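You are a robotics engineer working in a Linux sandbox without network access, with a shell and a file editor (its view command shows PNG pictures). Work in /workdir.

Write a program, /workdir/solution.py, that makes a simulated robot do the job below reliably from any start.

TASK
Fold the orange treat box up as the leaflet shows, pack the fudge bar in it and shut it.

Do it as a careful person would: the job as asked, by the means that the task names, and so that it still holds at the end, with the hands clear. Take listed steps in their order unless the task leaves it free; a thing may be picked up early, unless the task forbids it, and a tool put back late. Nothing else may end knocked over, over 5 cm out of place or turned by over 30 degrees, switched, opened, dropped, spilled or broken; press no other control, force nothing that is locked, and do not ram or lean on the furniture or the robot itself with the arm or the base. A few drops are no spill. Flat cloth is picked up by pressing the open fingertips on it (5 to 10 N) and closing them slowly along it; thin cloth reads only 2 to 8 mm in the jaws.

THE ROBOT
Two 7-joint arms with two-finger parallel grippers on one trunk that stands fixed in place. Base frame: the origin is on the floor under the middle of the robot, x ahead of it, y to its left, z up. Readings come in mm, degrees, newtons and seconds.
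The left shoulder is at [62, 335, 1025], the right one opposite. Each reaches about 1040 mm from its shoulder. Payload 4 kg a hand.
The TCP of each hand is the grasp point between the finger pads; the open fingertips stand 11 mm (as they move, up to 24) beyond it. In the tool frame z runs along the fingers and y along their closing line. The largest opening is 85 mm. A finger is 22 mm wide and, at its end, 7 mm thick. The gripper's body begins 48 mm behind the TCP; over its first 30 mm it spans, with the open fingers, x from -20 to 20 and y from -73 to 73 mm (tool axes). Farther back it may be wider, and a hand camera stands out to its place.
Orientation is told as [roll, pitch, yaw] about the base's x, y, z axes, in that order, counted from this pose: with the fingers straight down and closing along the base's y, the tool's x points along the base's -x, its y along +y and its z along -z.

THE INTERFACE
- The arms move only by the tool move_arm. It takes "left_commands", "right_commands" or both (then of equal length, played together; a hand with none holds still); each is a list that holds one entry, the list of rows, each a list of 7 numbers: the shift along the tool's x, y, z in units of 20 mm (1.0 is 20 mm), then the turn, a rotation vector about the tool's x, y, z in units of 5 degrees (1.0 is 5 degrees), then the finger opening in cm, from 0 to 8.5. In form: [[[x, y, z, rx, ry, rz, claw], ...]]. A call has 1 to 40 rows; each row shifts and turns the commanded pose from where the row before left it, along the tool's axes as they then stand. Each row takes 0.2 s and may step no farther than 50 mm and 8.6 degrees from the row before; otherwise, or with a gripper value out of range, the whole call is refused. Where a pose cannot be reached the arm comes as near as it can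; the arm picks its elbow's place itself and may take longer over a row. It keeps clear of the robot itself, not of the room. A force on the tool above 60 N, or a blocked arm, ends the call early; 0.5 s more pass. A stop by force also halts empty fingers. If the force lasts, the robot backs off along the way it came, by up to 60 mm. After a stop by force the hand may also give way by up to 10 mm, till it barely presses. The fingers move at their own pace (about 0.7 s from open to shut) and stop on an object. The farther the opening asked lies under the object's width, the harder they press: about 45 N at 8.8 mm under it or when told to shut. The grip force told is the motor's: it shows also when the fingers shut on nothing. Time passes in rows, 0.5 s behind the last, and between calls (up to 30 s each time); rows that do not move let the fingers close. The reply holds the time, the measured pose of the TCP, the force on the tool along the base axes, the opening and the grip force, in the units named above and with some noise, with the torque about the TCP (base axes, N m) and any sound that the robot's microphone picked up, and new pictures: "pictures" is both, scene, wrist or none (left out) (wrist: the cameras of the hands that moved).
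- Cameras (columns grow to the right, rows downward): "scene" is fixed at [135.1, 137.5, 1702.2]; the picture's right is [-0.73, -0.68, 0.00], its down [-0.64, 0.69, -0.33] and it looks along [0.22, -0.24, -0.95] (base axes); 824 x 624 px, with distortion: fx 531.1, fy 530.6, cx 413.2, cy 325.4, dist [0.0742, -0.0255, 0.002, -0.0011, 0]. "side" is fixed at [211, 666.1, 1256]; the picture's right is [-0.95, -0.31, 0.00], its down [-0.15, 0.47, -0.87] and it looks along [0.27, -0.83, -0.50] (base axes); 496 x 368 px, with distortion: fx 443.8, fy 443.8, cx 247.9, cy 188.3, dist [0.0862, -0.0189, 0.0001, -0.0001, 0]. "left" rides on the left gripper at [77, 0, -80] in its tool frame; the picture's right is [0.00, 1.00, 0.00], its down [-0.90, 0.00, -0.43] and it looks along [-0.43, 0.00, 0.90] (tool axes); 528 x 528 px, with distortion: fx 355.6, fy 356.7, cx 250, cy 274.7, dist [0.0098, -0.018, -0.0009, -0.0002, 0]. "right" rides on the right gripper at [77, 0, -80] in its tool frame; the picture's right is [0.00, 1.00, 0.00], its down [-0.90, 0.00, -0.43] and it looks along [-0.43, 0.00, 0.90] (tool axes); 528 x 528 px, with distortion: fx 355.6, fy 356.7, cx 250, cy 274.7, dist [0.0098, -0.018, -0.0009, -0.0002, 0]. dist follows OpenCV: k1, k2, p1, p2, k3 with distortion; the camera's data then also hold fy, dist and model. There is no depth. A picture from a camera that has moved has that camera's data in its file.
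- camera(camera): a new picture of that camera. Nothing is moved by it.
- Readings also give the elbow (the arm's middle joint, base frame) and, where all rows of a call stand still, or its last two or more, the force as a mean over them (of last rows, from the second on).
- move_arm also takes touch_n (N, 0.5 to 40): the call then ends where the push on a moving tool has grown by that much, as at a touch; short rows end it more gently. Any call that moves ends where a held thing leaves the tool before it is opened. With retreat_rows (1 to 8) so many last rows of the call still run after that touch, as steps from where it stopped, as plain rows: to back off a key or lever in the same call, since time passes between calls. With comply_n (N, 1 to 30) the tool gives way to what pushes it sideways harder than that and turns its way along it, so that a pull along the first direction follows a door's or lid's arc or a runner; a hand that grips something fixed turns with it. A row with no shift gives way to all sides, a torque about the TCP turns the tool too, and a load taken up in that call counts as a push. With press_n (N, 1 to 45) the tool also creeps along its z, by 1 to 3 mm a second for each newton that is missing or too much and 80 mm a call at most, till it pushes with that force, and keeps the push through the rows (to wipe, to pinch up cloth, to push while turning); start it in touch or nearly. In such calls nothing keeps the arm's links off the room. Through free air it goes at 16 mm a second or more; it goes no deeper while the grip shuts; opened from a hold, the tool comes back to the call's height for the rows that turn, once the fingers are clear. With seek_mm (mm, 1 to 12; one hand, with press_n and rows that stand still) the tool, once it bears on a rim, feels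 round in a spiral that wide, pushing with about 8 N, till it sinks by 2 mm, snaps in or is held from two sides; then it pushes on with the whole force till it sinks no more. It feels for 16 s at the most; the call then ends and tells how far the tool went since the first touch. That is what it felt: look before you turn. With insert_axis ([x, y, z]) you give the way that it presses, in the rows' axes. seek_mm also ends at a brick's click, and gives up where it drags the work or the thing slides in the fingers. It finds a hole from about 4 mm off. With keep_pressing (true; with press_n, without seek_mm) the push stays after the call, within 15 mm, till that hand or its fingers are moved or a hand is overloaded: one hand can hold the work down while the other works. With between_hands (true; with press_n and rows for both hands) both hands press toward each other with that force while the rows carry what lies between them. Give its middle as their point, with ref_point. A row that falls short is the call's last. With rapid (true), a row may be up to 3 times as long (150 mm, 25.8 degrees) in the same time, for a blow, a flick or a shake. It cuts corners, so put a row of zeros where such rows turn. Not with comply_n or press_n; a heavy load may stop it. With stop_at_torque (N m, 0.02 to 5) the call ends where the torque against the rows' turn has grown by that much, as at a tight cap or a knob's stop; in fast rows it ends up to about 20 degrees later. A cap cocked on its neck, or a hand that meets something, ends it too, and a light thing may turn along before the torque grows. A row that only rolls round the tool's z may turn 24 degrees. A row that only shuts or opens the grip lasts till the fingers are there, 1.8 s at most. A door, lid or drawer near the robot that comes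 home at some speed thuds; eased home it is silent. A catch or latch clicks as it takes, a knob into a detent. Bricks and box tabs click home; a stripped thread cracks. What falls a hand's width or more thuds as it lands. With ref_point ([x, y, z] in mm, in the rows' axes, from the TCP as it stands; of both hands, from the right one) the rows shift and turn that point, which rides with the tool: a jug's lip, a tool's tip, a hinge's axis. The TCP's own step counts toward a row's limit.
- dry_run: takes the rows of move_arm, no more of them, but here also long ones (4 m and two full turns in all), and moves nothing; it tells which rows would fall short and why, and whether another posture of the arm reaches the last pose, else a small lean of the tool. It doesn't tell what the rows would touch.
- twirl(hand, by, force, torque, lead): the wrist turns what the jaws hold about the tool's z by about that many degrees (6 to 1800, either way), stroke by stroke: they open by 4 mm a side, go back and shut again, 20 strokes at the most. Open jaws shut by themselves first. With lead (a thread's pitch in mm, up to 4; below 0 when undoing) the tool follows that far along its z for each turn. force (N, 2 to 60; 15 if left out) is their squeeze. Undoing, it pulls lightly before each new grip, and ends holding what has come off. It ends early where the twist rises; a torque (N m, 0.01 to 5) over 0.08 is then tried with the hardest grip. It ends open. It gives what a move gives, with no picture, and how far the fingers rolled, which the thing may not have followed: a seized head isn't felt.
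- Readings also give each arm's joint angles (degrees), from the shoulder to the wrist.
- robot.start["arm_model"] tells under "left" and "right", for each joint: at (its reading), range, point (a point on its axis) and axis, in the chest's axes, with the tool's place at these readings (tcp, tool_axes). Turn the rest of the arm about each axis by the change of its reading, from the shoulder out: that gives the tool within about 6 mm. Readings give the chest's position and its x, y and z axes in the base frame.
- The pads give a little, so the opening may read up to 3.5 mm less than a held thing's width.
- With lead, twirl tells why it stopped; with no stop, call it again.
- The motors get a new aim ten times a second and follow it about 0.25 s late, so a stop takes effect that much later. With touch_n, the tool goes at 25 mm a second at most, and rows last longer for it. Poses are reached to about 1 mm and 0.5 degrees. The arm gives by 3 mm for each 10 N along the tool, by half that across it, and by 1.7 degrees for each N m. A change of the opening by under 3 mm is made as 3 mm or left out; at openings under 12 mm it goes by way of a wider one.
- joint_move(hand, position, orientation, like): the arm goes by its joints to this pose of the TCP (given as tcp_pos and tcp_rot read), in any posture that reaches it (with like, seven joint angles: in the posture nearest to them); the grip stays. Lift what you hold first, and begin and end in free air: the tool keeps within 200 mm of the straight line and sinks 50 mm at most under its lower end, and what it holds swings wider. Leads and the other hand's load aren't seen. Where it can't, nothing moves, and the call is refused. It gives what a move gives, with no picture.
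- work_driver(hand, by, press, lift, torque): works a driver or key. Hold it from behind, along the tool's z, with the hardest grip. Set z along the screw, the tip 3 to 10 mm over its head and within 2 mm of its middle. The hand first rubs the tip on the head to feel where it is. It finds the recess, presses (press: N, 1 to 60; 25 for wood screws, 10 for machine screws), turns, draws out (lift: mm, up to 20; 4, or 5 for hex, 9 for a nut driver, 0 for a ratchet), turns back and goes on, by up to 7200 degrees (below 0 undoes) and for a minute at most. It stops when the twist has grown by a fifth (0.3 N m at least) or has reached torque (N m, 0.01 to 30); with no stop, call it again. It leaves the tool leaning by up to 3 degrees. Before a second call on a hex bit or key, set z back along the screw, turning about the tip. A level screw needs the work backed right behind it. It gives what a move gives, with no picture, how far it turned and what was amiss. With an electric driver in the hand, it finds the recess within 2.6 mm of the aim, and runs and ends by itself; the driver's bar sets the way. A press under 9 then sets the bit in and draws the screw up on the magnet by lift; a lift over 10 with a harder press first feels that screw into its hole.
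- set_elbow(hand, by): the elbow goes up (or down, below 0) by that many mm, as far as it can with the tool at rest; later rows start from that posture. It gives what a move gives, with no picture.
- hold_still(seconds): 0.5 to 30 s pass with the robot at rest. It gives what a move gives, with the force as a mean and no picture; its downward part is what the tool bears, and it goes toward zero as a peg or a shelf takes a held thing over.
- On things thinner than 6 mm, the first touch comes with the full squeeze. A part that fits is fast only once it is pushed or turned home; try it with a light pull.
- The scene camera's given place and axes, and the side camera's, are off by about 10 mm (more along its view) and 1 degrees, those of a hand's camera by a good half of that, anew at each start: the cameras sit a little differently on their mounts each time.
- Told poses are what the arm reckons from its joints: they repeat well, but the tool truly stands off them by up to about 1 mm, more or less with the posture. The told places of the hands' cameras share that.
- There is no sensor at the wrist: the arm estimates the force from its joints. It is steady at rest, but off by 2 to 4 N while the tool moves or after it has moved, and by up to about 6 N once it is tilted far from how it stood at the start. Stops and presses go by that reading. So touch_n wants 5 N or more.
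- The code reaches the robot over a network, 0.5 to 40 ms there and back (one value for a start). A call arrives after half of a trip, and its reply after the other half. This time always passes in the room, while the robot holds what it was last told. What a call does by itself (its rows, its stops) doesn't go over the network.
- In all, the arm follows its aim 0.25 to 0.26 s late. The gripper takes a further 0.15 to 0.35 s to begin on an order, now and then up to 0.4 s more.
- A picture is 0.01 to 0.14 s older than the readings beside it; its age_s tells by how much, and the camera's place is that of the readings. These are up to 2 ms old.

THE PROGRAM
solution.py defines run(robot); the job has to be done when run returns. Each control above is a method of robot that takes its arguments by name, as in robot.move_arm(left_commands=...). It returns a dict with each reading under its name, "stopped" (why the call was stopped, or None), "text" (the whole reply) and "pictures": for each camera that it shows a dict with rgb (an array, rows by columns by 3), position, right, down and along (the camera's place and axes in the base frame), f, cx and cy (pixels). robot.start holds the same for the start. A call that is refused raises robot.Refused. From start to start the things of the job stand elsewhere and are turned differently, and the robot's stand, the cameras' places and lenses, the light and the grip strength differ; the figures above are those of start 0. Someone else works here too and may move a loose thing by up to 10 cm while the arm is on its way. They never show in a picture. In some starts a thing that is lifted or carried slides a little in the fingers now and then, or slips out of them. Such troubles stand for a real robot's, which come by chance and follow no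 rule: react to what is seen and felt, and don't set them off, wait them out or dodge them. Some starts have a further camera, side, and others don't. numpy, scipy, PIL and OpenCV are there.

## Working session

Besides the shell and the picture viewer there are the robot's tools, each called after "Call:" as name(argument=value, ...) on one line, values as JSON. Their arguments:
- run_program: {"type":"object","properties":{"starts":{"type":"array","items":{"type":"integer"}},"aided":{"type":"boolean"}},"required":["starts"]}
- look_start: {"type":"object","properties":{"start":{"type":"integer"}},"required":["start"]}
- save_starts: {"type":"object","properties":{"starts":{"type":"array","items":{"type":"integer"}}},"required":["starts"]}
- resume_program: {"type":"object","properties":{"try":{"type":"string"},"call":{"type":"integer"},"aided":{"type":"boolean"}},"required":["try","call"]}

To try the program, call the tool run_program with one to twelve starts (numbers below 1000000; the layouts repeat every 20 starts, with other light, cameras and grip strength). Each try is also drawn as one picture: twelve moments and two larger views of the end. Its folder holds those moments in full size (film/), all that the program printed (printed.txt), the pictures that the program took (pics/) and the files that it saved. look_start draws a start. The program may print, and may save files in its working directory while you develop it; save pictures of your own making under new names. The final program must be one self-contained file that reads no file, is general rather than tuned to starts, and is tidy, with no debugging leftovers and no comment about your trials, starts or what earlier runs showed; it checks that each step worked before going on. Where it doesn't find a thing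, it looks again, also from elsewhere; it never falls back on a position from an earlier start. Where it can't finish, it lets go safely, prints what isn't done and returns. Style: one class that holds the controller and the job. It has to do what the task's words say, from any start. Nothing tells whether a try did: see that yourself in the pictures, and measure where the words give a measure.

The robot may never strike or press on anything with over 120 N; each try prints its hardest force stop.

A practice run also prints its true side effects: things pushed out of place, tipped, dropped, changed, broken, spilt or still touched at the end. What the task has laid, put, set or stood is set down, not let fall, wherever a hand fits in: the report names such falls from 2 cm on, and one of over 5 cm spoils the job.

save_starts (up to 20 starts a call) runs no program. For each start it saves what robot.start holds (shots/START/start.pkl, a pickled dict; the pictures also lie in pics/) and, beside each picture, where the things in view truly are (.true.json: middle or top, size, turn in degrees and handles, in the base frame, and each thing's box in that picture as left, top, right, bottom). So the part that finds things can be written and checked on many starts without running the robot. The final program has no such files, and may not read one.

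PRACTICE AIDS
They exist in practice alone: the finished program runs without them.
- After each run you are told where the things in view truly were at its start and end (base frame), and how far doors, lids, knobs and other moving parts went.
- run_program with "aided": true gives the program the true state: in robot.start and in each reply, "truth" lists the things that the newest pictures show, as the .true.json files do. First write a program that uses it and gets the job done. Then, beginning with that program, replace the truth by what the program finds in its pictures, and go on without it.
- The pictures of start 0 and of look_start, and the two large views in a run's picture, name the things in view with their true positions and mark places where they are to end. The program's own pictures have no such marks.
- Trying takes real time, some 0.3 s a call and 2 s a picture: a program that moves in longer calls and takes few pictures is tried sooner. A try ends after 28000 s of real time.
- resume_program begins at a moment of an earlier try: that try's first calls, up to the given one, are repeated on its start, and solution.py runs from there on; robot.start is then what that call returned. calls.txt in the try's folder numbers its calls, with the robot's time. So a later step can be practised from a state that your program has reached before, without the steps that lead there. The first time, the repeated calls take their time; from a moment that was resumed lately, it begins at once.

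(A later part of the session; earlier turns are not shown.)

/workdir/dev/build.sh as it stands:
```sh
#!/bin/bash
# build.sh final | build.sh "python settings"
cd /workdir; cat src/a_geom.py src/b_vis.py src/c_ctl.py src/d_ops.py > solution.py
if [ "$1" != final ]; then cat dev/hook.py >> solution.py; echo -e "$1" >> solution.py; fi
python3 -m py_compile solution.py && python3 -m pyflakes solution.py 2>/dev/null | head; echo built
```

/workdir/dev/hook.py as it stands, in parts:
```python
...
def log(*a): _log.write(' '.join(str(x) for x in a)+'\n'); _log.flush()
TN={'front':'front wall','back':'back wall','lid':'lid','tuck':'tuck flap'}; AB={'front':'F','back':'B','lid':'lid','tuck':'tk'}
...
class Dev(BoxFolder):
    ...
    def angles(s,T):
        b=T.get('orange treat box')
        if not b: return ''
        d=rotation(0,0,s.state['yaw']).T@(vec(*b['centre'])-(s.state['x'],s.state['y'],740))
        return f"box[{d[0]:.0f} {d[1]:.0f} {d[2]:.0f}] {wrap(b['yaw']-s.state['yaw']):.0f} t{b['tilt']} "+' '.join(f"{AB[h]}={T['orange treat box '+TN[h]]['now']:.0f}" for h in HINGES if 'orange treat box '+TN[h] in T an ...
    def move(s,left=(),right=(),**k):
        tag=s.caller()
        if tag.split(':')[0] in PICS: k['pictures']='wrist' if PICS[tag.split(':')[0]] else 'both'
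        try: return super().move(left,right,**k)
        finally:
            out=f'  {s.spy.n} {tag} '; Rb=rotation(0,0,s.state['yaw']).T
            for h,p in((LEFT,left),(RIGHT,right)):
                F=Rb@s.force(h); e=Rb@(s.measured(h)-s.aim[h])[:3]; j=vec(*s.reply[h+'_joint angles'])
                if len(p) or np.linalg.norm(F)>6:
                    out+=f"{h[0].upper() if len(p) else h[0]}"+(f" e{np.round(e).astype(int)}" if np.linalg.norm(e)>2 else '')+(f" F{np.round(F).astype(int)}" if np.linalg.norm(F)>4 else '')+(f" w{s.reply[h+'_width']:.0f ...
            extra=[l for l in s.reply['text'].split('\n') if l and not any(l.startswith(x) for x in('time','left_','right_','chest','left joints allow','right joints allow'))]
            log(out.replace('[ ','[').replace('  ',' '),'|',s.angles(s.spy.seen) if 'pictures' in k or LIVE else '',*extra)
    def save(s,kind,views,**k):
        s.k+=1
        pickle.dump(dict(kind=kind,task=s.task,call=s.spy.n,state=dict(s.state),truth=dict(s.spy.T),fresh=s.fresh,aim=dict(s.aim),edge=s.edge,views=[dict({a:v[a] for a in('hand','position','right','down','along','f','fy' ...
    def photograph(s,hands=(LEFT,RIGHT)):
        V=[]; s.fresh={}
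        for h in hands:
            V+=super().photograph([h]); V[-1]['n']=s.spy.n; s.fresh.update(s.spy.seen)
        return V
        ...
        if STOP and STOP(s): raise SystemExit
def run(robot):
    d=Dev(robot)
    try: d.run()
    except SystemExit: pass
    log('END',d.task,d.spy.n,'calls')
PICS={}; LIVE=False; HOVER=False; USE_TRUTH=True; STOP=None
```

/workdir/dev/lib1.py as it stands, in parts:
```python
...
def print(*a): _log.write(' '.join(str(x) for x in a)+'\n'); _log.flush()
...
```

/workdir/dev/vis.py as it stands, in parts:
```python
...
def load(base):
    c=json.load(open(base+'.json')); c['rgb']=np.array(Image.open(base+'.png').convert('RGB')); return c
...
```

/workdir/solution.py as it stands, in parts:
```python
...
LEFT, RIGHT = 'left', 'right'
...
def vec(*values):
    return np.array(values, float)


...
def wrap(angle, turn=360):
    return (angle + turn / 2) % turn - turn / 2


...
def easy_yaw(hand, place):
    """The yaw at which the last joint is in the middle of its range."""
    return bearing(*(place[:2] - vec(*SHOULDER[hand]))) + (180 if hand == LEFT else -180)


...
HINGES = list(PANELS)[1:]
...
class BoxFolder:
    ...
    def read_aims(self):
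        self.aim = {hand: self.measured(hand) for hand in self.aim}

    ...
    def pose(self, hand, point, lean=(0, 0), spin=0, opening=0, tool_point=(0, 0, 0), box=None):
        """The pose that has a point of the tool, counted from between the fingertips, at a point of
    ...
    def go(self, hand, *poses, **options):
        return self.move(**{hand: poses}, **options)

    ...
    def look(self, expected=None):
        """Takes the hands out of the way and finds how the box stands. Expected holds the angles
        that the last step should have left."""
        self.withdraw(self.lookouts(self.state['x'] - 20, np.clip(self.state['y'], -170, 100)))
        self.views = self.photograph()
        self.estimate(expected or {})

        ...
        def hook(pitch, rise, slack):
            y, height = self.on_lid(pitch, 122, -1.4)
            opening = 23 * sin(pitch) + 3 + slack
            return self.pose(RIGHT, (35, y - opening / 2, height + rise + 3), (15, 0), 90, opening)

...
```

```bash
cd /workdir && python3 - <<'E'
import re
s=open('dev/hook.py').read()
s=s.replace("out=f'  {s.spy.n} {tag} '","out=f'. {s.spy.n} {tag} '")
# only angles that changed since they were last logged
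s=s.replace('''        return f"box[{d[0]:.0f} {d[1]:.0f} {d[2]:.0f}] {wrap(b['yaw']-s.state['yaw']):.0f} t{b['tilt']} "+' '.join(f"{AB[h]}={T['orange treat box '+TN[h]]['now']:.0f}" for h in HINGES if 'orange treat box '+TN[h] in T and abs(T['orange treat box '+TN[h]]['now'])>1.5)''',
'''        dy=wrap(b['yaw']-s.state['yaw']); out=f"box[{d[0]:.0f} {d[1]:.0f} {d[2]:.0f}] {dy:.0f} t{b['tilt']} " if max(abs(d[0]),abs(d[1]),abs(d[2]-1.4),abs(dy),b['tilt'])>2.2 else ''
        for h in HINGES:
            t=T.get('orange treat box '+TN[h])
            if t and (abs(t['now']-s.shown.get(h,0))>2.5 or h in FINE): s.shown[h]=t['now']; out+=f"{AB[h]}={t['now']:.{1 if h in FINE else 0}f} "
        return out''')
s=s.replace("s.k=0\n","s.k=0; s.shown={}; s.fresh={}\n",1)
s=s.replace('''def run(robot):
    d=Dev(robot)
    try: d.run()''','''def run(robot):
    d=Dev(robot)
    if SAVED:
        d.state.update(SAVED['state']); d.edge=SAVED['edge']; d.table=SAVED.get('table',{LEFT:740.,RIGHT:739.6}); d.fudge=SAVED.get('fudge')
        for h,k in((LEFT,1),(RIGHT,-1)):
            d.aim[h][6]=min(85,round(d.reply[h+'_width'])); d.aim[h][5]=easy_yaw(h,vec(*d.reply[h+'_tcp_pos']))-k*d.reply[h+'_joint angles'][6]
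        d.read_aims()
    try: d.run()''')
s=s.replace("edge=s.edge,","edge=s.edge,table=dict(s.table),fudge=s.fudge,")
s=s.replace("PICS={};","SAVED=None; FINE=(); PICS={};")
open('dev/hook.py','w').write(s)
E
cat > dev/res.py <<'E'
"res.py RUN CALL: prints the SAVED= line for a resume"
import sys,glob,pickle
best=None
for f in sorted(glob.glob(f'/workdir/runs/{sys.argv[1]}_*/d*.pkl')):
    d=pickle.load(open(f,'rb'))
    if d['call']<=int(sys.argv[2]) and d['kind']=='look' or best is None: best=d
fl=lambda D:D and {k:round(float(v),3) for k,v in D.items()}
print('SAVED='+repr(dict(state=fl(best['state']),edge=float(best['edge'] or 230),**{k:fl(best[k]) for k in('table','fudge') if k in best})))
E
cat > dev/x.sh <<'E'
#!/bin/bash
# x.sh RUN CALL : build with dev/x.py as the experiment, resuming there
cd /workdir; dev/build.sh "$(python3 dev/res.py $1 $2)" >/dev/null; cat dev/x.py >> solution.py; python3 -m py_compile solution.py && echo built
E
cat > dev/L <<'E'
#!/bin/bash
# L [pattern] [run] : show log lines
d=$(ls -d /workdir/runs/${2:-}* | sort -V | tail -1); echo $d
grep -E "${1:-^[^.]}" $d/log.txt | grep -vE '^\. [0-9]+ [a-z_]+:[0-9]+ (L |R |L R ) ?\| *$' | sed -E 's/  +/ /g; s/; the commanded pose.*//; s/np.float64//g' | cut -c1-${3:-220}
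E
chmod +x dev/x.sh dev/L; sed -n '50,66p' runs/042_start1/calls.txt | cut -c1-90
cat > dev/x.py <<'E'
LIVE=True; FINE=('left outer','left top','left inner')
def work(s):
    s.look(); side=-1; hand=LEFT; P=s.wall_presser
    s.move([P(-1,130)],[P(1,130)]); s.move([P(-1,60)],[P(1,60)]); s.photograph([LEFT]); s.go(RIGHT,P(1,45),step=4)
    s.go(LEFT,P(-1,52),step=4); s.go(LEFT,P(-1,46),step=4);s.go(LEFT,P(-1,39),step=4); s.go(LEFT,P(-1,32),step=4); s.go(LEFT,P(-1,60),step=6)
    s.go(LEFT,*[P(-1,62,25)]*4,P(-1,12,25))
    for w in(18,14,11,8,5,0): s.go(LEFT,*[P(-1,12,w)]*5)
    for z in(8,4): s.go(LEFT,P(-1,z,0),step=2)
    s.go(LEFT,*[P(-1,8,25)]*4); s.go(LEFT,P(-1,75,25),*[P(-1,70)]*3,P(-1,58))
    s.go(LEFT,P(-1,52),step=4); s.go(LEFT,P(-1,46),step=4);s.go(LEFT,P(-1,39),step=4); s.go(LEFT,P(-1,60),step=6)
Dev.work=work
E
dev/x.sh 042 258
```

```text
50 113.4 s move_arm
51 116.1 s move_arm
52 116.1 s camera
53 116.2 s camera
54 117.5 s move_arm
55 119.4 s move_arm
56 120.5 s move_arm
57 123.7 s move_arm
58 126.2 s move_arm
59 127.9 s move_arm
60 131.1 s move_arm
61 145.1 s joint_move
62 153.5 s joint_move
63 153.5 s camera
64 153.5 s camera
65 161.4 s move_arm
66 164.0 s move_arm
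built
```

Call:
resume_program(try="042_start1", call=258, aided=true)

```text
start 1: the program ran to its end; ended at 728 s after 29 calls; force stops 0; side effects: treat box right roll is still touched; picture: runs/043_start1/film.png
truly, at the start (base frame, mm): orange treat box middle [427.0, -17.0, 741.0], turned -173.0 degrees; fudge bar middle [330.0, 290.0, 751.0], turned 151.0 degrees; orange treat box inside top [427.0, -21.0, 743.0], turned -173.0 degrees; orange treat box back wall middle [436.0, -94.0, 741.0], turned to -0.0 degrees (shut 90.0, open 0.0); orange treat box lid middle [446.0, -168.0, 741.0], turned to -0.0 degrees (shut 90.0, open 0.0); orange treat box left back ear middle [543.0, -79.0, 741.0], turned to 0.0 degrees (shut 90.0, open 0.0); orange treat box left lid wing middle [540.0, -158.0, 741.0], turned to 0.0 degrees (shut 90.0, open 0.0); orange treat box right back ear middle [330.0, -106.0, 741.0], turned to 0.0 degrees (shut 90.0, open 0.0); orange treat box right lid wing middle [352.0, -181.0, 741.0], turned to 0.0 degrees (shut 90.0, open 0.0); orange treat box tuck flap middle [454.0, -240.0, 741.0], turned to -0.0 degrees (shut 90.0, open 0.0); orange treat box left outer wall middle [539.0, -3.0, 741.0], turned to -0.0 degrees (shut 90.0, open 0.0); orange treat box left front ear middle [524.0, 71.0, 741.0], turned to -0.0 degrees (shut 90.0, open 0.0); orange treat box right outer wall middle [315.0, -31.0, 741.0], turned to -0.0 degrees (shut 90.0, open 0.0); orange treat box front wall middle [417.0, 59.0, 741.0], turned to 0.0 degrees (shut 90.0, open 0.0); orange treat box left wall top middle [567.0, 0.0, 741.0], turned to 0.0 degrees (shut 90.0, open 0.0); orange treat box right wall top middle [287.0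, -35.0, 741.0], turned to -0.0 degrees (shut 90.0, open 0.0)
truly, at the end (base frame, mm): orange treat box middle [487.0, 2.0, 741.0], turned -91.0 degrees; fudge bar middle [330.0, 290.0, 751.0], turned 151.0 degrees; orange treat box inside top [491.0, 2.0, 743.0], turned -91.0 degrees; orange treat box right wall top middle [485.0, -82.0, 791.0], turned to 87.9 degrees (shut 90.0, open 0.0); orange treat box left wall top middle [488.0, 87.0, 790.0], turned to 90.8 degrees (shut 90.0, open 0.0); orange treat box right inner wall middle [485.0, -79.0, 767.0], turned to 91.8 degrees (shut 90.0, open 0.0); orange treat box right outer wall middle [485.0, -86.0, 766.0], turned to 90.4 degrees (shut 90.0, open 0.0); orange treat box left inner wall middle [488.0, 83.0, 766.0], turned to 88.3 degrees (shut 90.0, open 0.0); orange treat box right front ear middle [455.0, -82.0, 765.0], turned to 89.8 degrees (shut 90.0, open 0.0); orange treat box left outer wall middle [488.0, 91.0, 766.0], turned to 89.4 degrees (shut 90.0, open 0.0); orange treat box left lid wing middle [541.0, 96.0, 843.0], turned to -0.5 degrees (shut 90.0, open 0.0); orange treat box left front ear middle [458.0, 88.0, 765.0], turned to 89.4 degrees (shut 90.0, open 0.0); orange treat box right lid wing middle [537.0, -93.0, 843.0], turned to 0.2 degrees (shut 90.0, open 0.0); orange treat box left back ear middle [518.0, 87.0, 764.0], turned to 89.4 degrees (shut 90.0, open 0.0); orange treat box lid middle [539.0, 1.0, 841.0], turned to -0.7 degrees (shut 90.0, open 0.0); orange treat box front wall middle [434.0, 3.0, 766.0], turned to 89.4 degrees (shut 90.0, open 0.0)
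truly, parts that move: orange treat box back wall turns from 90 (shut) to 0 (open) degrees: -0 at the start, -0 to 135.5 on the way, 91.1 at the end; orange treat box lid turns from 90 (shut) to 0 (open) degrees: -0 at the start, -0.8 to 10.8 on the way, -0.7 at the end; orange treat box left back ear turns from 90 (shut) to 0 (open) degrees: 0 at the start, -1.5 to 164.9 on the way, 89.4 at the end; orange treat box left lid wing turns from 90 (shut) to 0 (open) degrees: 0 at the start, -0.6 to 0.1 on the way, -0.5 at the end; orange treat box right back ear turns from 90 (shut) to 0 (open) degrees: 0 at the start, -1.4 to 169.8 on the way, 89.8 at the end; orange treat box right lid wing turns from 90 (shut) to 0 (open) degrees: 0 at the start, 0 to 0.2 on the way, 0.2 at the end; orange treat box tuck flap turns from 90 (shut) to 0 (open) degrees: -0 at the start, -0 to 2.7 on the way, 1.3 at the end; orange treat box left outer wall turns from 90 (shut) to 0 (open) degrees: -0 at the start, -0.1 to 90.6 on the way, 89.4 at the end
The box is folded, packed and shut.
```

```bash
cd /workdir; dev/L work
```

```text
/workdir/runs/043_start1
. 6 work:2 L R | lO=89.7 lT=69.8 lI=108.3 
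. 7 work:2 L R | lbe=90 lO=89.7 lT=69.8 lI=108.3 
. 9 work:2 R e[-1 1 8] F[2 -2 17] | lO=89.8 lT=69.8 lI=108.3 
. 10 work:3 L e[0 -1 3] F[-1 1 5] r e[-1 1 8] F[2 -2 17] | lO=89.8 lT=69.9 lI=108.2 
. 11 work:3 L e[1 -1 9] F[-2 -1 15] r e[-1 1 8] F[2 -1 17] | lO=90.0 lT=69.9 lI=108.1 
. 12 work:3 L e[1 0 15] F[-4 -3 28] r e[-1 1 8] F[2 -1 16] | lO=90.5 lT=69.4 lI=108.5 
. 13 work:3 L e[1 0 22] F[-7 -5 42] r e[-1 1 8] F[2 -1 16] | lO=90.5 lT=69.7 lI=108.3 
. 14 work:3 L r e[-1 1 8] F[2 -2 17] | lO=89.7 lT=69.9 lI=107.9 
. 15 work:4 L r e[-1 1 8] F[2 -2 17] | F=88 lO=89.7 lT=69.9 lI=107.8 
. 16 work:5 L r e[-1 1 8] F[2 -2 17] | lO=89.7 lT=69.9 lI=107.6 
. 17 work:5 L r e[-1 1 8] F[2 -2 17] | lO=89.7 lT=69.9 lI=107.3 
. 18 work:5 L r e[-2 1 8] F[2 -2 17] | lO=89.7 lT=70.6 lI=107.0 
. 19 work:5 L w9/7 r e[-2 0 8] F[2 -1 16] | lO=90.0 lT=70.3 lI=109.8 
. 20 work:5 L w9/17 r e[-2 1 8] F[2 -1 16] | lO=90.2 lT=70.3 lI=109.8 
. 21 work:5 L w9/39 r e[-2 1 8] F[2 -1 16] | lO=90.3 lT=70.3 lI=109.9 
. 22 work:6 L e[0 0 4] F[-4 -1 7] w9/39 r e[-2 1 8] F[2 -1 15] | lO=90.3 lT=70.3 lI=109.9 
. 23 work:6 L e[0 0 8] F[-6 -3 16] w9/39 r e[-2 1 8] F[2 -1 15] | lO=90.4 lT=70.4 lI=109.8 
. 24 work:7 L r e[-2 1 8] F[2 -1 16] | lO=89.8 lT=70.9 lI=107.8 
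. 25 work:7 L r e[-2 1 8] F[2 -1 16] | lO=89.8 lT=71.1 lI=107.6 
. 26 work:8 L e[0 -1 2] F[0 0 5] r e[-2 1 8] F[2 -1 15] | lO=89.5 lT=79.3 lI=99.8 
. 27 work:8 L e[1 -1 7] F[-1 -3 16] r e[-2 1 8] F[2 0 15] | lO=90.5 lT=81.6 lI=98.6 heard: click, click
. 28 work:8 L e[2 -1 13] F[-3 -5 27] r e[-2 1 8] F[1 -1 15] | lO=90.6 lT=92.0 lI=88.5 
. 29 work:8 L r e[-2 1 8] F[1 -2 15] | lO=89.4 lT=90.8 lI=88.3 
```

```bash
cd /workdir
cat > dev/x.py <<'E'
LIVE=True; FINE=('left outer','left top','left inner')
def work(s):
    s.look(); P=s.wall_presser
    s.move([P(-1,130)],[P(1,130)]); s.move([P(-1,60,18)],[P(1,60)]); s.photograph([LEFT]); s.go(RIGHT,P(1,45),step=4)
    I=lambda x,z,w=18:s.pose(LEFT,(-x,-3,z),(0,-6),0,w,(0,-w/2,0))
    s.go(LEFT,I(76,60),I(76,32),step=8)
    for k in range(2):
        for x,z in((78,30),(79.5,26),(80.5,22),(81.5,18),(82.5,14),(83.5,10)): s.go(LEFT,I(x,z),step=1.5)
        s.go(LEFT,I(77,10),step=2); s.go(LEFT,I(76,32),step=8)
    s.go(LEFT,I(76,70),*[I(74,70,85)]*5,I(74,30,85),step=10)
    for x,z in((80,26),(81,22),(81,18),(81,14),(81,10),(81,6)): s.go(LEFT,I(x,z,85),step=2)
Dev.work=work
E
dev/x.sh 042 258
```

```text
built
```

Call:
resume_program(try="042_start1", call=258, aided=true)

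```text
start 1: the program ran to its end; ended at 731 s after 33 calls; force stops 0; side effects: treat box right roll is still touched; treat box left inner is still touched; picture: runs/044_start1/film.png
truly, at the start (base frame, mm): orange treat box middle [427.0, -17.0, 741.0], turned -173.0 degrees; fudge bar middle [330.0, 290.0, 751.0], turned 151.0 degrees; orange treat box inside top [427.0, -21.0, 743.0], turned -173.0 degrees; orange treat box back wall middle [436.0, -94.0, 741.0], turned to -0.0 degrees (shut 90.0, open 0.0); orange treat box lid middle [446.0, -168.0, 741.0], turned to -0.0 degrees (shut 90.0, open 0.0); orange treat box left back ear middle [543.0, -79.0, 741.0], turned to 0.0 degrees (shut 90.0, open 0.0); orange treat box left lid wing middle [540.0, -158.0, 741.0], turned to 0.0 degrees (shut 90.0, open 0.0); orange treat box right back ear middle [330.0, -106.0, 741.0], turned to 0.0 degrees (shut 90.0, open 0.0); orange treat box right lid wing middle [352.0, -181.0, 741.0], turned to 0.0 degrees (shut 90.0, open 0.0); orange treat box tuck flap middle [454.0, -240.0, 741.0], turned to -0.0 degrees (shut 90.0, open 0.0); orange treat box left outer wall middle [539.0, -3.0, 741.0], turned to -0.0 degrees (shut 90.0, open 0.0); orange treat box left front ear middle [524.0, 71.0, 741.0], turned to -0.0 degrees (shut 90.0, open 0.0); orange treat box right outer wall middle [315.0, -31.0, 741.0], turned to -0.0 degrees (shut 90.0, open 0.0); orange treat box front wall middle [417.0, 59.0, 741.0], turned to 0.0 degrees (shut 90.0, open 0.0); orange treat box left wall top middle [567.0, 0.0, 741.0], turned to 0.0 degrees (shut 90.0, open 0.0); orange treat box right wall top middle [287.0, -35.0, 741.0], turned to -0.0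 degrees (shut 90.0, open 0.0)
truly, at the end (base frame, mm): orange treat box middle [487.0, 5.0, 741.0], turned -91.0 degrees; fudge bar middle [330.0, 290.0, 751.0], turned 151.0 degrees; orange treat box inside top [491.0, 5.0, 743.0], turned -91.0 degrees; orange treat box left outer wall middle [489.0, 112.0, 758.0], turned to 41.6 degrees (shut 90.0, open 0.0); orange treat box left wall top middle [489.0, 130.0, 778.0], turned to 53.5 degrees (shut 90.0, open 0.0); orange treat box right wall top middle [486.0, -80.0, 791.0], turned to 88.2 degrees (shut 90.0, open 0.0); orange treat box left inner wall middle [489.0, 106.0, 786.0], turned to 71.6 degrees (shut 90.0, open 0.0); orange treat box left front ear middle [457.0, 91.0, 766.0], turned to 88.9 degrees (shut 90.0, open 0.0); orange treat box right inner wall middle [486.0, -76.0, 767.0], turned to 90.9 degrees (shut 90.0, open 0.0); orange treat box right outer wall middle [486.0, -83.0, 766.0], turned to 89.4 degrees (shut 90.0, open 0.0); orange treat box right front ear middle [455.0, -80.0, 766.0], turned to 89.4 degrees (shut 90.0, open 0.0); orange treat box right lid wing middle [537.0, -90.0, 843.0], turned to 0.2 degrees (shut 90.0, open 0.0); orange treat box left lid wing middle [540.0, 99.0, 843.0], turned to -0.5 degrees (shut 90.0, open 0.0); orange treat box lid middle [539.0, 4.0, 841.0], turned to -0.7 degrees (shut 90.0, open 0.0); orange treat box front wall middle [433.0, 6.0, 766.0], turned to 87.7 degrees (shut 90.0, open 0.0); orange treat box back wall middle [539.0, 4.0, 766.0], turned to 90.9 degrees (shut 90.0, open 0.0)
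truly, parts that move: orange treat box back wall turns from 90 (shut) to 0 (open) degrees: -0 at the start, -0 to 90.9 on the way, 90.9 at the end; orange treat box lid turns from 90 (shut) to 0 (open) degrees: -0 at the start, -0.7 to -0 on the way, -0.7 at the end; orange treat box left back ear turns from 90 (shut) to 0 (open) degrees: 0 at the start, 0 to 89.5 on the way, 86.3 at the end; orange treat box left lid wing turns from 90 (shut) to 0 (open) degrees: 0 at the start, -0.5 to 0 on the way, -0.5 at the end; orange treat box right back ear turns from 90 (shut) to 0 (open) degrees: 0 at the start, 0 to 89.4 on the way, 89.4 at the end; orange treat box right lid wing turns from 90 (shut) to 0 (open) degrees: 0 at the start, 0 to 0.2 on the way, 0.2 at the end; orange treat box tuck flap turns from 90 (shut) to 0 (open) degrees: -0 at the start, -0 to 1.3 on the way, 1.3 at the end; orange treat box left outer wall turns from 90 (shut) to 0 (open) degrees: -0 at the start, -0 to 89.8 on the way, 41.6 at the end
The box is folded, packed and shut.
```

```bash
cd /workdir; dev/L work | sed -E 's/r e\[[^]]*\] F\[[^]]*\]//'
```

```text
/workdir/runs/044_start1
. 6 work:2 L R | lO=89.7 lT=69.8 lI=108.3 
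. 7 work:2 L R | lbe=90 lO=89.7 lT=69.8 lI=108.3 
. 9 work:2 R e[-1 0 8] F[2 -4 17] | F=88 B=91 lO=89.8 lT=69.8 lI=108.3 
. 10 work:4 L  | lO=89.8 lT=69.8 lI=108.2 
. 11 work:6 L  | lO=89.7 lT=69.8 lI=108.2 
. 12 work:6 L  | lO=89.4 lT=69.9 lI=103.8 
. 13 work:6 L e[2 0 1] w18/1  | lO=89.4 lT=71.1 lI=103.8 
. 14 work:6 L e[3 0 3] F[4 1 3] w18/2  | lO=89.4 lT=71.1 lI=103.8 
. 15 work:6 L e[4 0 3] F[6 0 4] w19/2  | lO=89.4 lT=71.1 lI=103.8 
. 16 work:6 L e[5 0 4] F[8 0 6] w19/4  | lO=89.4 lT=71.1 lI=103.8 
. 17 work:7 L  | lO=89.4 lT=71.1 lI=103.2 
. 18 work:7 L w18/1  | lO=88.0 lT=66.2 lI=93.9 
. 19 work:6 L e[1 0 2] w18/1  | lO=88.6 lT=68.4 lI=97.2 
. 20 work:6 L e[1 0 2] F[3 2 2] w18/2  | lO=89.1 lT=74.0 lI=97.7 
. 21 work:6 L e[3 1 3] F[5 2 3] w18/2  | lO=89.1 lT=74.1 lI=97.7 
. 22 work:6 L e[4 1 4] F[6 1 4] w19/3  | lO=89.1 lT=74.1 lI=97.7 
. 23 work:6 L e[5 1 5] F[9 2 7] w19/4  | lO=89.1 lT=74.1 lI=97.7 
. 24 work:6 L e[4 1 4] F[7 1 5] w19/4  | box[-4 0 1] 0 t0 lO=89.1 lT=74.0 lI=97.8 
. 25 work:7 L  | box[-3 0 2] 0 t0 lO=88.9 lT=73.9 lI=95.7 
. 26 work:7 L  | box[-3 0 4] 0 t2 lO=88.0 lT=68.6 lI=92.2 
. 27 work:8 L  | box[-3 0 4] 0 t2 lO=51.5 lT=48.2 lI=62.9 
. 28 work:9 L  | box[-3 0 3] 0 t1 lbe=87 lO=47.3 lT=48.1 lI=62.9 
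. 29 work:9 L  | box[-3 0 2] 0 t0 lO=46.1 lT=48.3 lI=63.6 
. 30 work:9 L  | box[-3 0 2] 0 t0 lO=45.3 lT=49.5 lI=66.0 
. 31 work:9 L e[0 1 1]  | box[-3 0 2] 0 t0 lO=43.6 lT=51.4 lI=68.7 
. 32 work:9 L  | box[-3 0 1] 0 t0 lO=41.7 lT=53.6 lI=71.5 
. 33 work:9 L e[1 2 3] F[1 3 4] w85/2  | box[-3 0 1] 0 t0 lO=41.6 lT=53.5 lI=71.6 
```

```bash
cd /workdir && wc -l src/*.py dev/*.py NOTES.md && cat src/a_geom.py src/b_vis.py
```

```text
   180 src/a_geom.py
   146 src/b_vis.py
   260 src/c_ctl.py
   531 src/d_ops.py
    82 dev/e.py
    67 dev/e_022.py
    43 dev/e_026.py
    57 dev/e_028.py
    58 dev/e_030.py
    61 dev/e_034.py
    63 dev/e_035.py
    82 dev/e_041.py
    58 dev/e_walls.py
   104 dev/hook.py
    23 dev/kin.py
    25 dev/lib0.py
    70 dev/lib1.py
   105 dev/lib2.py
    29 dev/mock.py
    58 dev/mock2.py
    11 dev/mont.py
     8 dev/res.py
    13 dev/t1.py
    20 dev/top.py
    14 dev/vis.py
    12 dev/x.py
    43 NOTES.md
  2223 total
"""Folds the flat treat box up, packs the fudge bar in it and shuts it.

Lengths are in mm, angles in degrees. The box frame lies on the table under the middle of the
box's floor: x runs to the right, y toward the lid. Side 1 is the right one, side -1 the left.

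A hand pose is [x, y, z of the fingertips, lean toward x, lean toward y, yaw, opening].
A state is a dict of the box's place, its hinge angles and the hand cameras' mounting errors.
"""
import itertools
import re

import cv2
import numpy as np
from scipy.spatial.transform import Rotation

LEFT, RIGHT = 'left', 'right'
HAND = {-1: LEFT, 1: RIGHT}
SHOULDER = {LEFT: (62, 335), RIGHT: (62, -335)}
POSTURE = [0, 20, -25, 88, 10, 74]      # elbow up, wrist unbent; the last joint is added to it
WRIST_REACH = 700                       # from the shoulder
FINGERS_DOWN = np.diag([-1.0, 1.0, -1.0])
MOUNT = {hand: [(hand, k) for k in range(6)] for hand in HAND.values()}

CARD = 2.8                              # thickness
FUDGE = (100, 48, 22)
SQUARE = -90                            # the box's yaw with its lid away from the robot
WORK_DEPTH = 390                        # of the strip along the table's edge that the work keeps to
RAISING_Y = -70                         # where the front and back walls are raised
FOLDING_PLACE = (487, 0)                # where both arms have room for the later folds
CELL = 4                                # of the table map
MAP_X, MAP_Y = np.arange(100, 900, CELL), np.arange(-560, 480, CELL)


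def vec(*values):
    return np.array(values, float)


def sin(angle):
    return np.sin(np.radians(angle))


def cos(angle):
    return np.cos(np.radians(angle))


def bearing(x, y):
    return np.degrees(np.arctan2(y, x))


def wrap(angle, turn=360):
    return (angle + turn / 2) % turn - turn / 2


def arc(start, end, step):
    """Angles from just past start to end, at most step apart."""
    return np.linspace(start, end, int(np.ceil(abs(end - start) / step)) + 1)[1:]


def rotation(x, y, z):
    """The matrix of a rotation vector."""
    return cv2.Rodrigues(np.radians(vec(x, y, z)))[0]


# ---------------------------------------------------------------------------------- the hands

def tip_length(opening):
    """How far the fingertips stand beyond the TCP."""
    return np.sqrt(57.5 ** 2 - (opening / 2 - 5.5) ** 2) - 33


def tool_axes(pose):
    return rotation(-pose[4], pose[3], 0) @ rotation(0, 0, pose[5]) @ FINGERS_DOWN


def tcp(pose):
    return pose[:3] - tool_axes(pose)[:, 2] * tip_length(pose[6])


def easy_yaw(hand, place):
    """The yaw at which the last joint is in the middle of its range."""
    return bearing(*(place[:2] - vec(*SHOULDER[hand]))) + (180 if hand == LEFT else -180)


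def row(start, end):
    """The move_arm row that leads from one pose to the next."""
    axes = tool_axes(start).T
    turn = Rotation.from_matrix(axes @ tool_axes(end)).as_rotvec(degrees=True)
    return np.r_[axes @ (tcp(end) - tcp(start)) / 20, turn / 5, end[6] / 10].tolist()


# ------------------------------------------------------------------------------------ the box

def cut_panels():
    """The flat blank: each panel's parent, hinge point, outward direction and outline."""
    def mirrored(half):
        return half + [(-x, y) for x, y in reversed(half) if x]

    def upright(half):
        return half + [(x, -y) for x, y in reversed(half)]

    panels = {
        'floor': (None, (0, 0), (0, 0), mirrored([(88.2, -52.5), (88.2, 52.5)])),
        'front': ('floor', (0, -52.5), (0, -1),
                  mirrored([(85, -52.5), (85, -101.5), (11, -101.5), (8, -94), (0, -90.5)])),
        'back': ('floor', (0, 52.5), (0, 1), mirrored([(85, 52.5), (85, 101.6)])),
        'lid': ('back', (0, 101.6), (0, 1), mirrored([(77, 101.6), (77, 203.2)])),
        'tuck': ('lid', (0, 203.2), (0, 1),
                 mirrored([(71, 203.2), (71, 226), (68.3, 236), (61, 243.3), (51, 246)])),
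    }
    ear = [(85, 55), (133, 55), (133, 84), (110, 99), (85, 100)]
    for side, name in HAND.items():
        for part, parent, hinge, outline in (
                ('front ear', 'front', 85, [(x, -y) for x, y in ear]),
                ('back ear', 'back', 85, ear),
                ('outer', 'floor', 88.2, upright([(88.2, 54), (137.3, 54)])),
                ('top', name + ' outer', 137.3, upright([(137.3, 50), (144.2, 50)])),
                ('inner', name + ' top', 144.2, upright([
                    (144.2, 47), (192.5, 47), (192.5, 38), (195.5, 36), (195.5, 19), (192.5, 17)])),
                ('wing', 'lid', 77, [(77, 104), (96, 115), (110, 131), (116, 148), (116, 185), (77, 197)])):
            panels[f'{name} {part}'] = (
                parent, (side * hinge, 0), (side, 0), [(side * x, y) for x, y in outline])
    return {name: (parent, vec(*hinge, 0), vec(*outward, 0), np.array(outline, float))
            for name, (parent, hinge, outward, outline) in panels.items()}


def rim_samples(spacing=4):
    """Points along the panels' outlines: the panel's number, the place and the outward normal."""
    samples = []
    for number, (*_, outline) in enumerate(PANELS.values()):
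        sense = np.sign(cv2.contourArea(outline.astype(np.float32), True))
        for start, end in zip(outline, np.roll(outline, -1, 0)):
            length = np.linalg.norm(end - start)
            along, count = (end - start) / length, int(length / spacing)
            samples += [(number, *(start + along * length * (k + 0.5) / count), 0,
                         sense * along[1], -sense * along[0], 0) for k in range(count)]
    samples = np.array(samples)
    return samples[:, 0].astype(int), samples[:, 1:4], samples[:, 4:]


PANELS = cut_panels()
HINGES = list(PANELS)[1:]
SLABS = [np.array([(x, y, z) for x, y in outline for z in (-CARD / 2, CARD / 2)])
         for *_, outline in PANELS.values()]
RIM_PANEL, RIM_POINT, RIM_NORMAL = rim_samples()


def panel_frames(state):
    """The rotations and shifts that take each panel from the flat drawing to the base frame."""
    frames = {'floor': (rotation(0, 0, state['yaw']), vec(state['x'], state['y'], state['z'] + CARD / 2))}
    for name in HINGES:
        parent, hinge, outward, _ = PANELS[name]
        turn = rotation(outward[1] * state[name], -outward[0] * state[name], 0)
        axes, shift = frames[parent]
        frames[name] = axes @ turn, shift + axes @ (hinge - turn @ hinge)
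    return [np.array(part) for part in zip(*frames.values())]


def box_solids(state):
    return [slab @ axes.T + shift for slab, axes, shift in zip(SLABS, *panel_frames(state))]


def fudge_solids(state):
    corners = np.array(list(itertools.product((-0.5, 0.5), (-0.5, 0.5), (0, 1)))) * FUDGE
    return [corners @ rotation(0, 0, state['yaw']).T + (state['x'], state['y'], state['z'])]


def filled(shape, outlines):
    """A mask with the convex hulls of these sets of (column, row) points filled in."""
    mask = np.zeros(shape, np.uint8)
    for points in outlines:
        hull = cv2.convexHull(np.round(np.clip(points, -3000, 3000) * 16).astype(np.int32))
        cv2.fillConvexPoly(mask, hull, 1, shift=4)
    return mask


def footprint(solids):
    """The cells of the table map that lie under these solids."""
    return filled((len(MAP_Y), len(MAP_X)), [(s[:, :2] - (MAP_X[0], MAP_Y[0])) / CELL for s in solids])


# ------------------------------------------------------------------------------- the pictures

def read_picture(hand, picture):
    """Adds to a hand camera's picture which of its pixels are card, fudge wrapper or bare table."""
    rgb = picture['rgb'].astype(np.float32) + 4
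    blue = rgb[::4, ::4, 2]
    white = np.median(rgb[::4, ::4][blue >= np.percentile(blue, 65)], axis=0)
    r, g, b = np.log(cv2.GaussianBlur(rgb, (0, 0), 0.8) / white).transpose(2, 0, 1)
    card = (r - b > 0.75) & (r - g > 0.33) & (r > -2)
    fudge = (b - g > 0.16) & (b > -1.7)
    light = (b > -1.3) & (r - b < 0.4) & ~fudge
    view = dict(picture, hand=hand, blue=rgb[..., 2] / white[2].item(),
                axes=np.array([picture[k] for k in ('right', 'down', 'along')], float))
    for name, mask in (('card', card), ('fudge', fudge), ('light', light)):
        view[name] = mask.astype(np.float32)
    return view


def project(view, state, points):
    """The pixels at which a view shows these points of the base frame."""
    mount = [state[key] for key in MOUNT[view['hand']]]
    local = ((points - view['position']) @ view['axes'].T - mount[:3]) @ rotation(*mount[3:])
    depth = np.maximum(local[..., 2], 1)
    x, y = local[..., 0] / depth, local[..., 1] / depth
    k1, k2, p1, p2, k3 = view['dist']
    r2 = np.minimum(x * x + y * y, 1.3)
    gain = 1 + r2 * (k1 + r2 * (k2 + r2 * k3)) + 2 * np.clip(p1 * y + p2 * x, -0.01, 0.01)
    return np.stack([view['f'] * (x * gain + p2 * r2) + view['cx'],
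                     view['fy'] * (y * gain + p1 * r2) + view['cy']], -1)


def sample(image, pixels):
    pixels = np.clip(pixels, -1e4, 1e4).astype(np.float32)
    return cv2.remap(image, pixels[..., 0], pixels[..., 1], cv2.INTER_LINEAR)


def silhouette(view, state, solids, shrink=1):
    pixels = (project(view, state, np.vstack(solids)) + 0.5) / shrink - 0.5
    shape = [size // shrink for size in view['blue'].shape]
    return filled(shape, np.split(pixels, np.cumsum([len(s) for s in solids[:-1]], dtype=int)))


def map_table(views, state, height=0):
    """For each cell of a level plane, the share of views that show card, fudge and bare table."""
    cells = np.stack([*np.meshgrid(MAP_X, MAP_Y), np.full((len(MAP_Y), len(MAP_X)), state['z'] + height)], -1)
    votes = {name: 0 for name in ('card', 'fudge', 'light')}
    for view in views:
        pixels = project(view, state, cells)
        votes = {name: total + sample(view[name], pixels) for name, total in votes.items()}
    seen = np.maximum(sum(votes.values()), 1)
    return {name: total / seen for name, total in votes.items()}


def match_outline(evidence, solids, state, yaws):
    """The place and yaw at which a shape fills most of what the map shows of it and is bare
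    around; with a score from 0 to 1."""
    half, best = 70, dict(score=-np.inf)
    padded = cv2.copyMakeBorder(evidence, half, half, half, half, cv2.BORDER_CONSTANT)
    for yaw in yaws:
        parts = solids(dict(state, x=0, y=0, yaw=yaw))
        inside = filled((2 * half + 1,) * 2, [s[:, :2] / CELL + half for s in parts])
        ring = cv2.dilate(inside, np.ones((9, 9), np.uint8)) - inside
        scores = cv2.matchTemplate(padded, np.float32(inside / inside.sum() - ring / ring.sum()), cv2.TM_CCORR)
        _, score, _, (column, line) = cv2.minMaxLoc(scores)
        if score > best['score']:
            best = dict(score=score, x=float(MAP_X[column]), y=float(MAP_Y[line]), yaw=float(yaw))
    return best.pop('score'), best


def search(views, state, solids, colour, grids, shrink=2):
    """Tries each grid of values in turn and keeps those whose silhouette holds most of a colour.
    Where the pictures can't tell, a value stays near what it was."""
    evidence = [cv2.resize(view[colour] - view['light'], None, fx=1 / shrink, fy=1 / shrink,
                           interpolation=cv2.INTER_AREA) for view in views]
    expected = state

    def merit(trial, keys):
        parts = solids(trial)
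        held = sum(np.vdot(silhouette(view, trial, parts, shrink), e) for view, e in zip(views, evidence))
        return held * shrink ** 2 - sum(abs(trial[key] - expected[key]) for key in keys)

    for grid in grids:
        trials = [state] + [{**state, **dict(zip(grid, values))} for values in itertools.product(*grid.values())]
        state = max(trials, key=lambda trial: merit(trial, grid))
    return state


def match_edges(view, state, reach):
    """Pairs the points on the box's silhouette with the card's edges up to reach pixels away.
    Gives the paired points' panels, places, normals in the picture and edge pixels, and the
    number of points that should have had an edge."""
    axes, shifts = panel_frames(state)
    axes = axes[RIM_PANEL]
    points = np.einsum('nij,nj->ni', axes, RIM_POINT) + shifts[RIM_PANEL]
    outward, face = np.einsum('nij,nj->ni', axes, RIM_NORMAL), axes[:, :, 2]
    pixels = project(view, state, points)
    along, out, up = (project(view, state, points + step) - pixels
                      for step in (np.cross(face, outward), outward, face))
    normal = along[:, ::-1] * (1, -1) / np.maximum(np.linalg.norm(along, axis=1), 1e-6)[:, None]
    normal *= np.sign((normal * out).sum(1))[:, None]
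    lift = np.sign((normal * up).sum(1))[:, None] * CARD / 2
    pixels += lift * up

    mask = silhouette(view, state, box_solids(state))
    free = ~sample(mask, pixels[:, None] + normal[:, None] * vec(2.5, 4, 7)[:, None]).any(1)
    offsets = np.arange(-reach - 5, reach + 5.1, 0.5)
    line = pixels[:, None] + normal[:, None] * offsets[:, None]
    blue, card, light = (sample(view[name], line) for name in ('blue', 'card', 'light'))
    middle = np.arange(10, len(offsets) - 10)
    slope = np.gradient(cv2.GaussianBlur(blue, (5, 1), 0), axis=1)
    is_edge = (np.maximum(card[:, middle - 5], card[:, middle - 10]) * light[:, middle + 6] > 0.4) & (
        slope[:, middle] >= np.maximum(slope[:, middle - 1], slope[:, middle + 1]))
    strength = slope[:, middle] * is_edge / (1 + (offsets[middle] / reach) ** 2)
    found = np.flatnonzero(free & (strength.max(1) > 0.015))
    peak = middle[strength[found].argmax(1)]
    before, at, after = (slope[found, peak + k] for k in (-1, 0, 1))
    offset = offsets[peak] + 0.25 * (after - before) / np.maximum(2 * at - before - after, 1e-6)
    in_sight = free & ((card + light)[:, [0, -1]].min(1) > 0.5)
    return (RIM_PANEL[found], RIM_POINT[found] + lift[found] * (0, 0, 1), normal[found],
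            pixels[found] + normal[found] * offset[:, None]), max(in_sight.sum(), len(found))


def fit(views, state, spread, reaches=(12, 8, 5, 3, 3)):
    """Adjusts the values named in spread, each by about that much at most, till the box's
    silhouette lies on the card's edges. Gives the state and the share of the outline that fits."""
    keys, expected = list(spread), state
    stiffness = 1 / vec(*spread.values()) ** 2
    for reach in reaches:
        matches, counts = zip(*(match_edges(view, state, reach) for view in views))

        def misses(trial):
            axes, shifts = panel_frames(trial)
            return np.concatenate([
                ((project(view, trial, np.einsum('nij,nj->ni', axes[panel], point) + shifts[panel]) - edge)
                 * normal).sum(1) for view, (panel, point, normal, edge) in zip(views, matches)])

        miss = misses(state)
        slopes = np.array([(misses({**state, key: state[key] + 0.1}) - miss) / 0.1 for key in keys])
        drift, step = vec(*(state[key] - expected[key] for key in keys)), np.zeros(len(keys))
        for _ in range(4):
            weighted = slopes / (1 + ((miss + step @ slopes) * 3 / reach) ** 2)
            step = -np.linalg.solve(weighted @ slopes.T + np.diag(stiffness), weighted @ miss + stiffness * drift)
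        state = {**state, **{key: state[key] + change for key, change in zip(keys, step)}}
    return state, (abs(misses(state)) < 1.5).sum() / max(sum(counts), 60)
```

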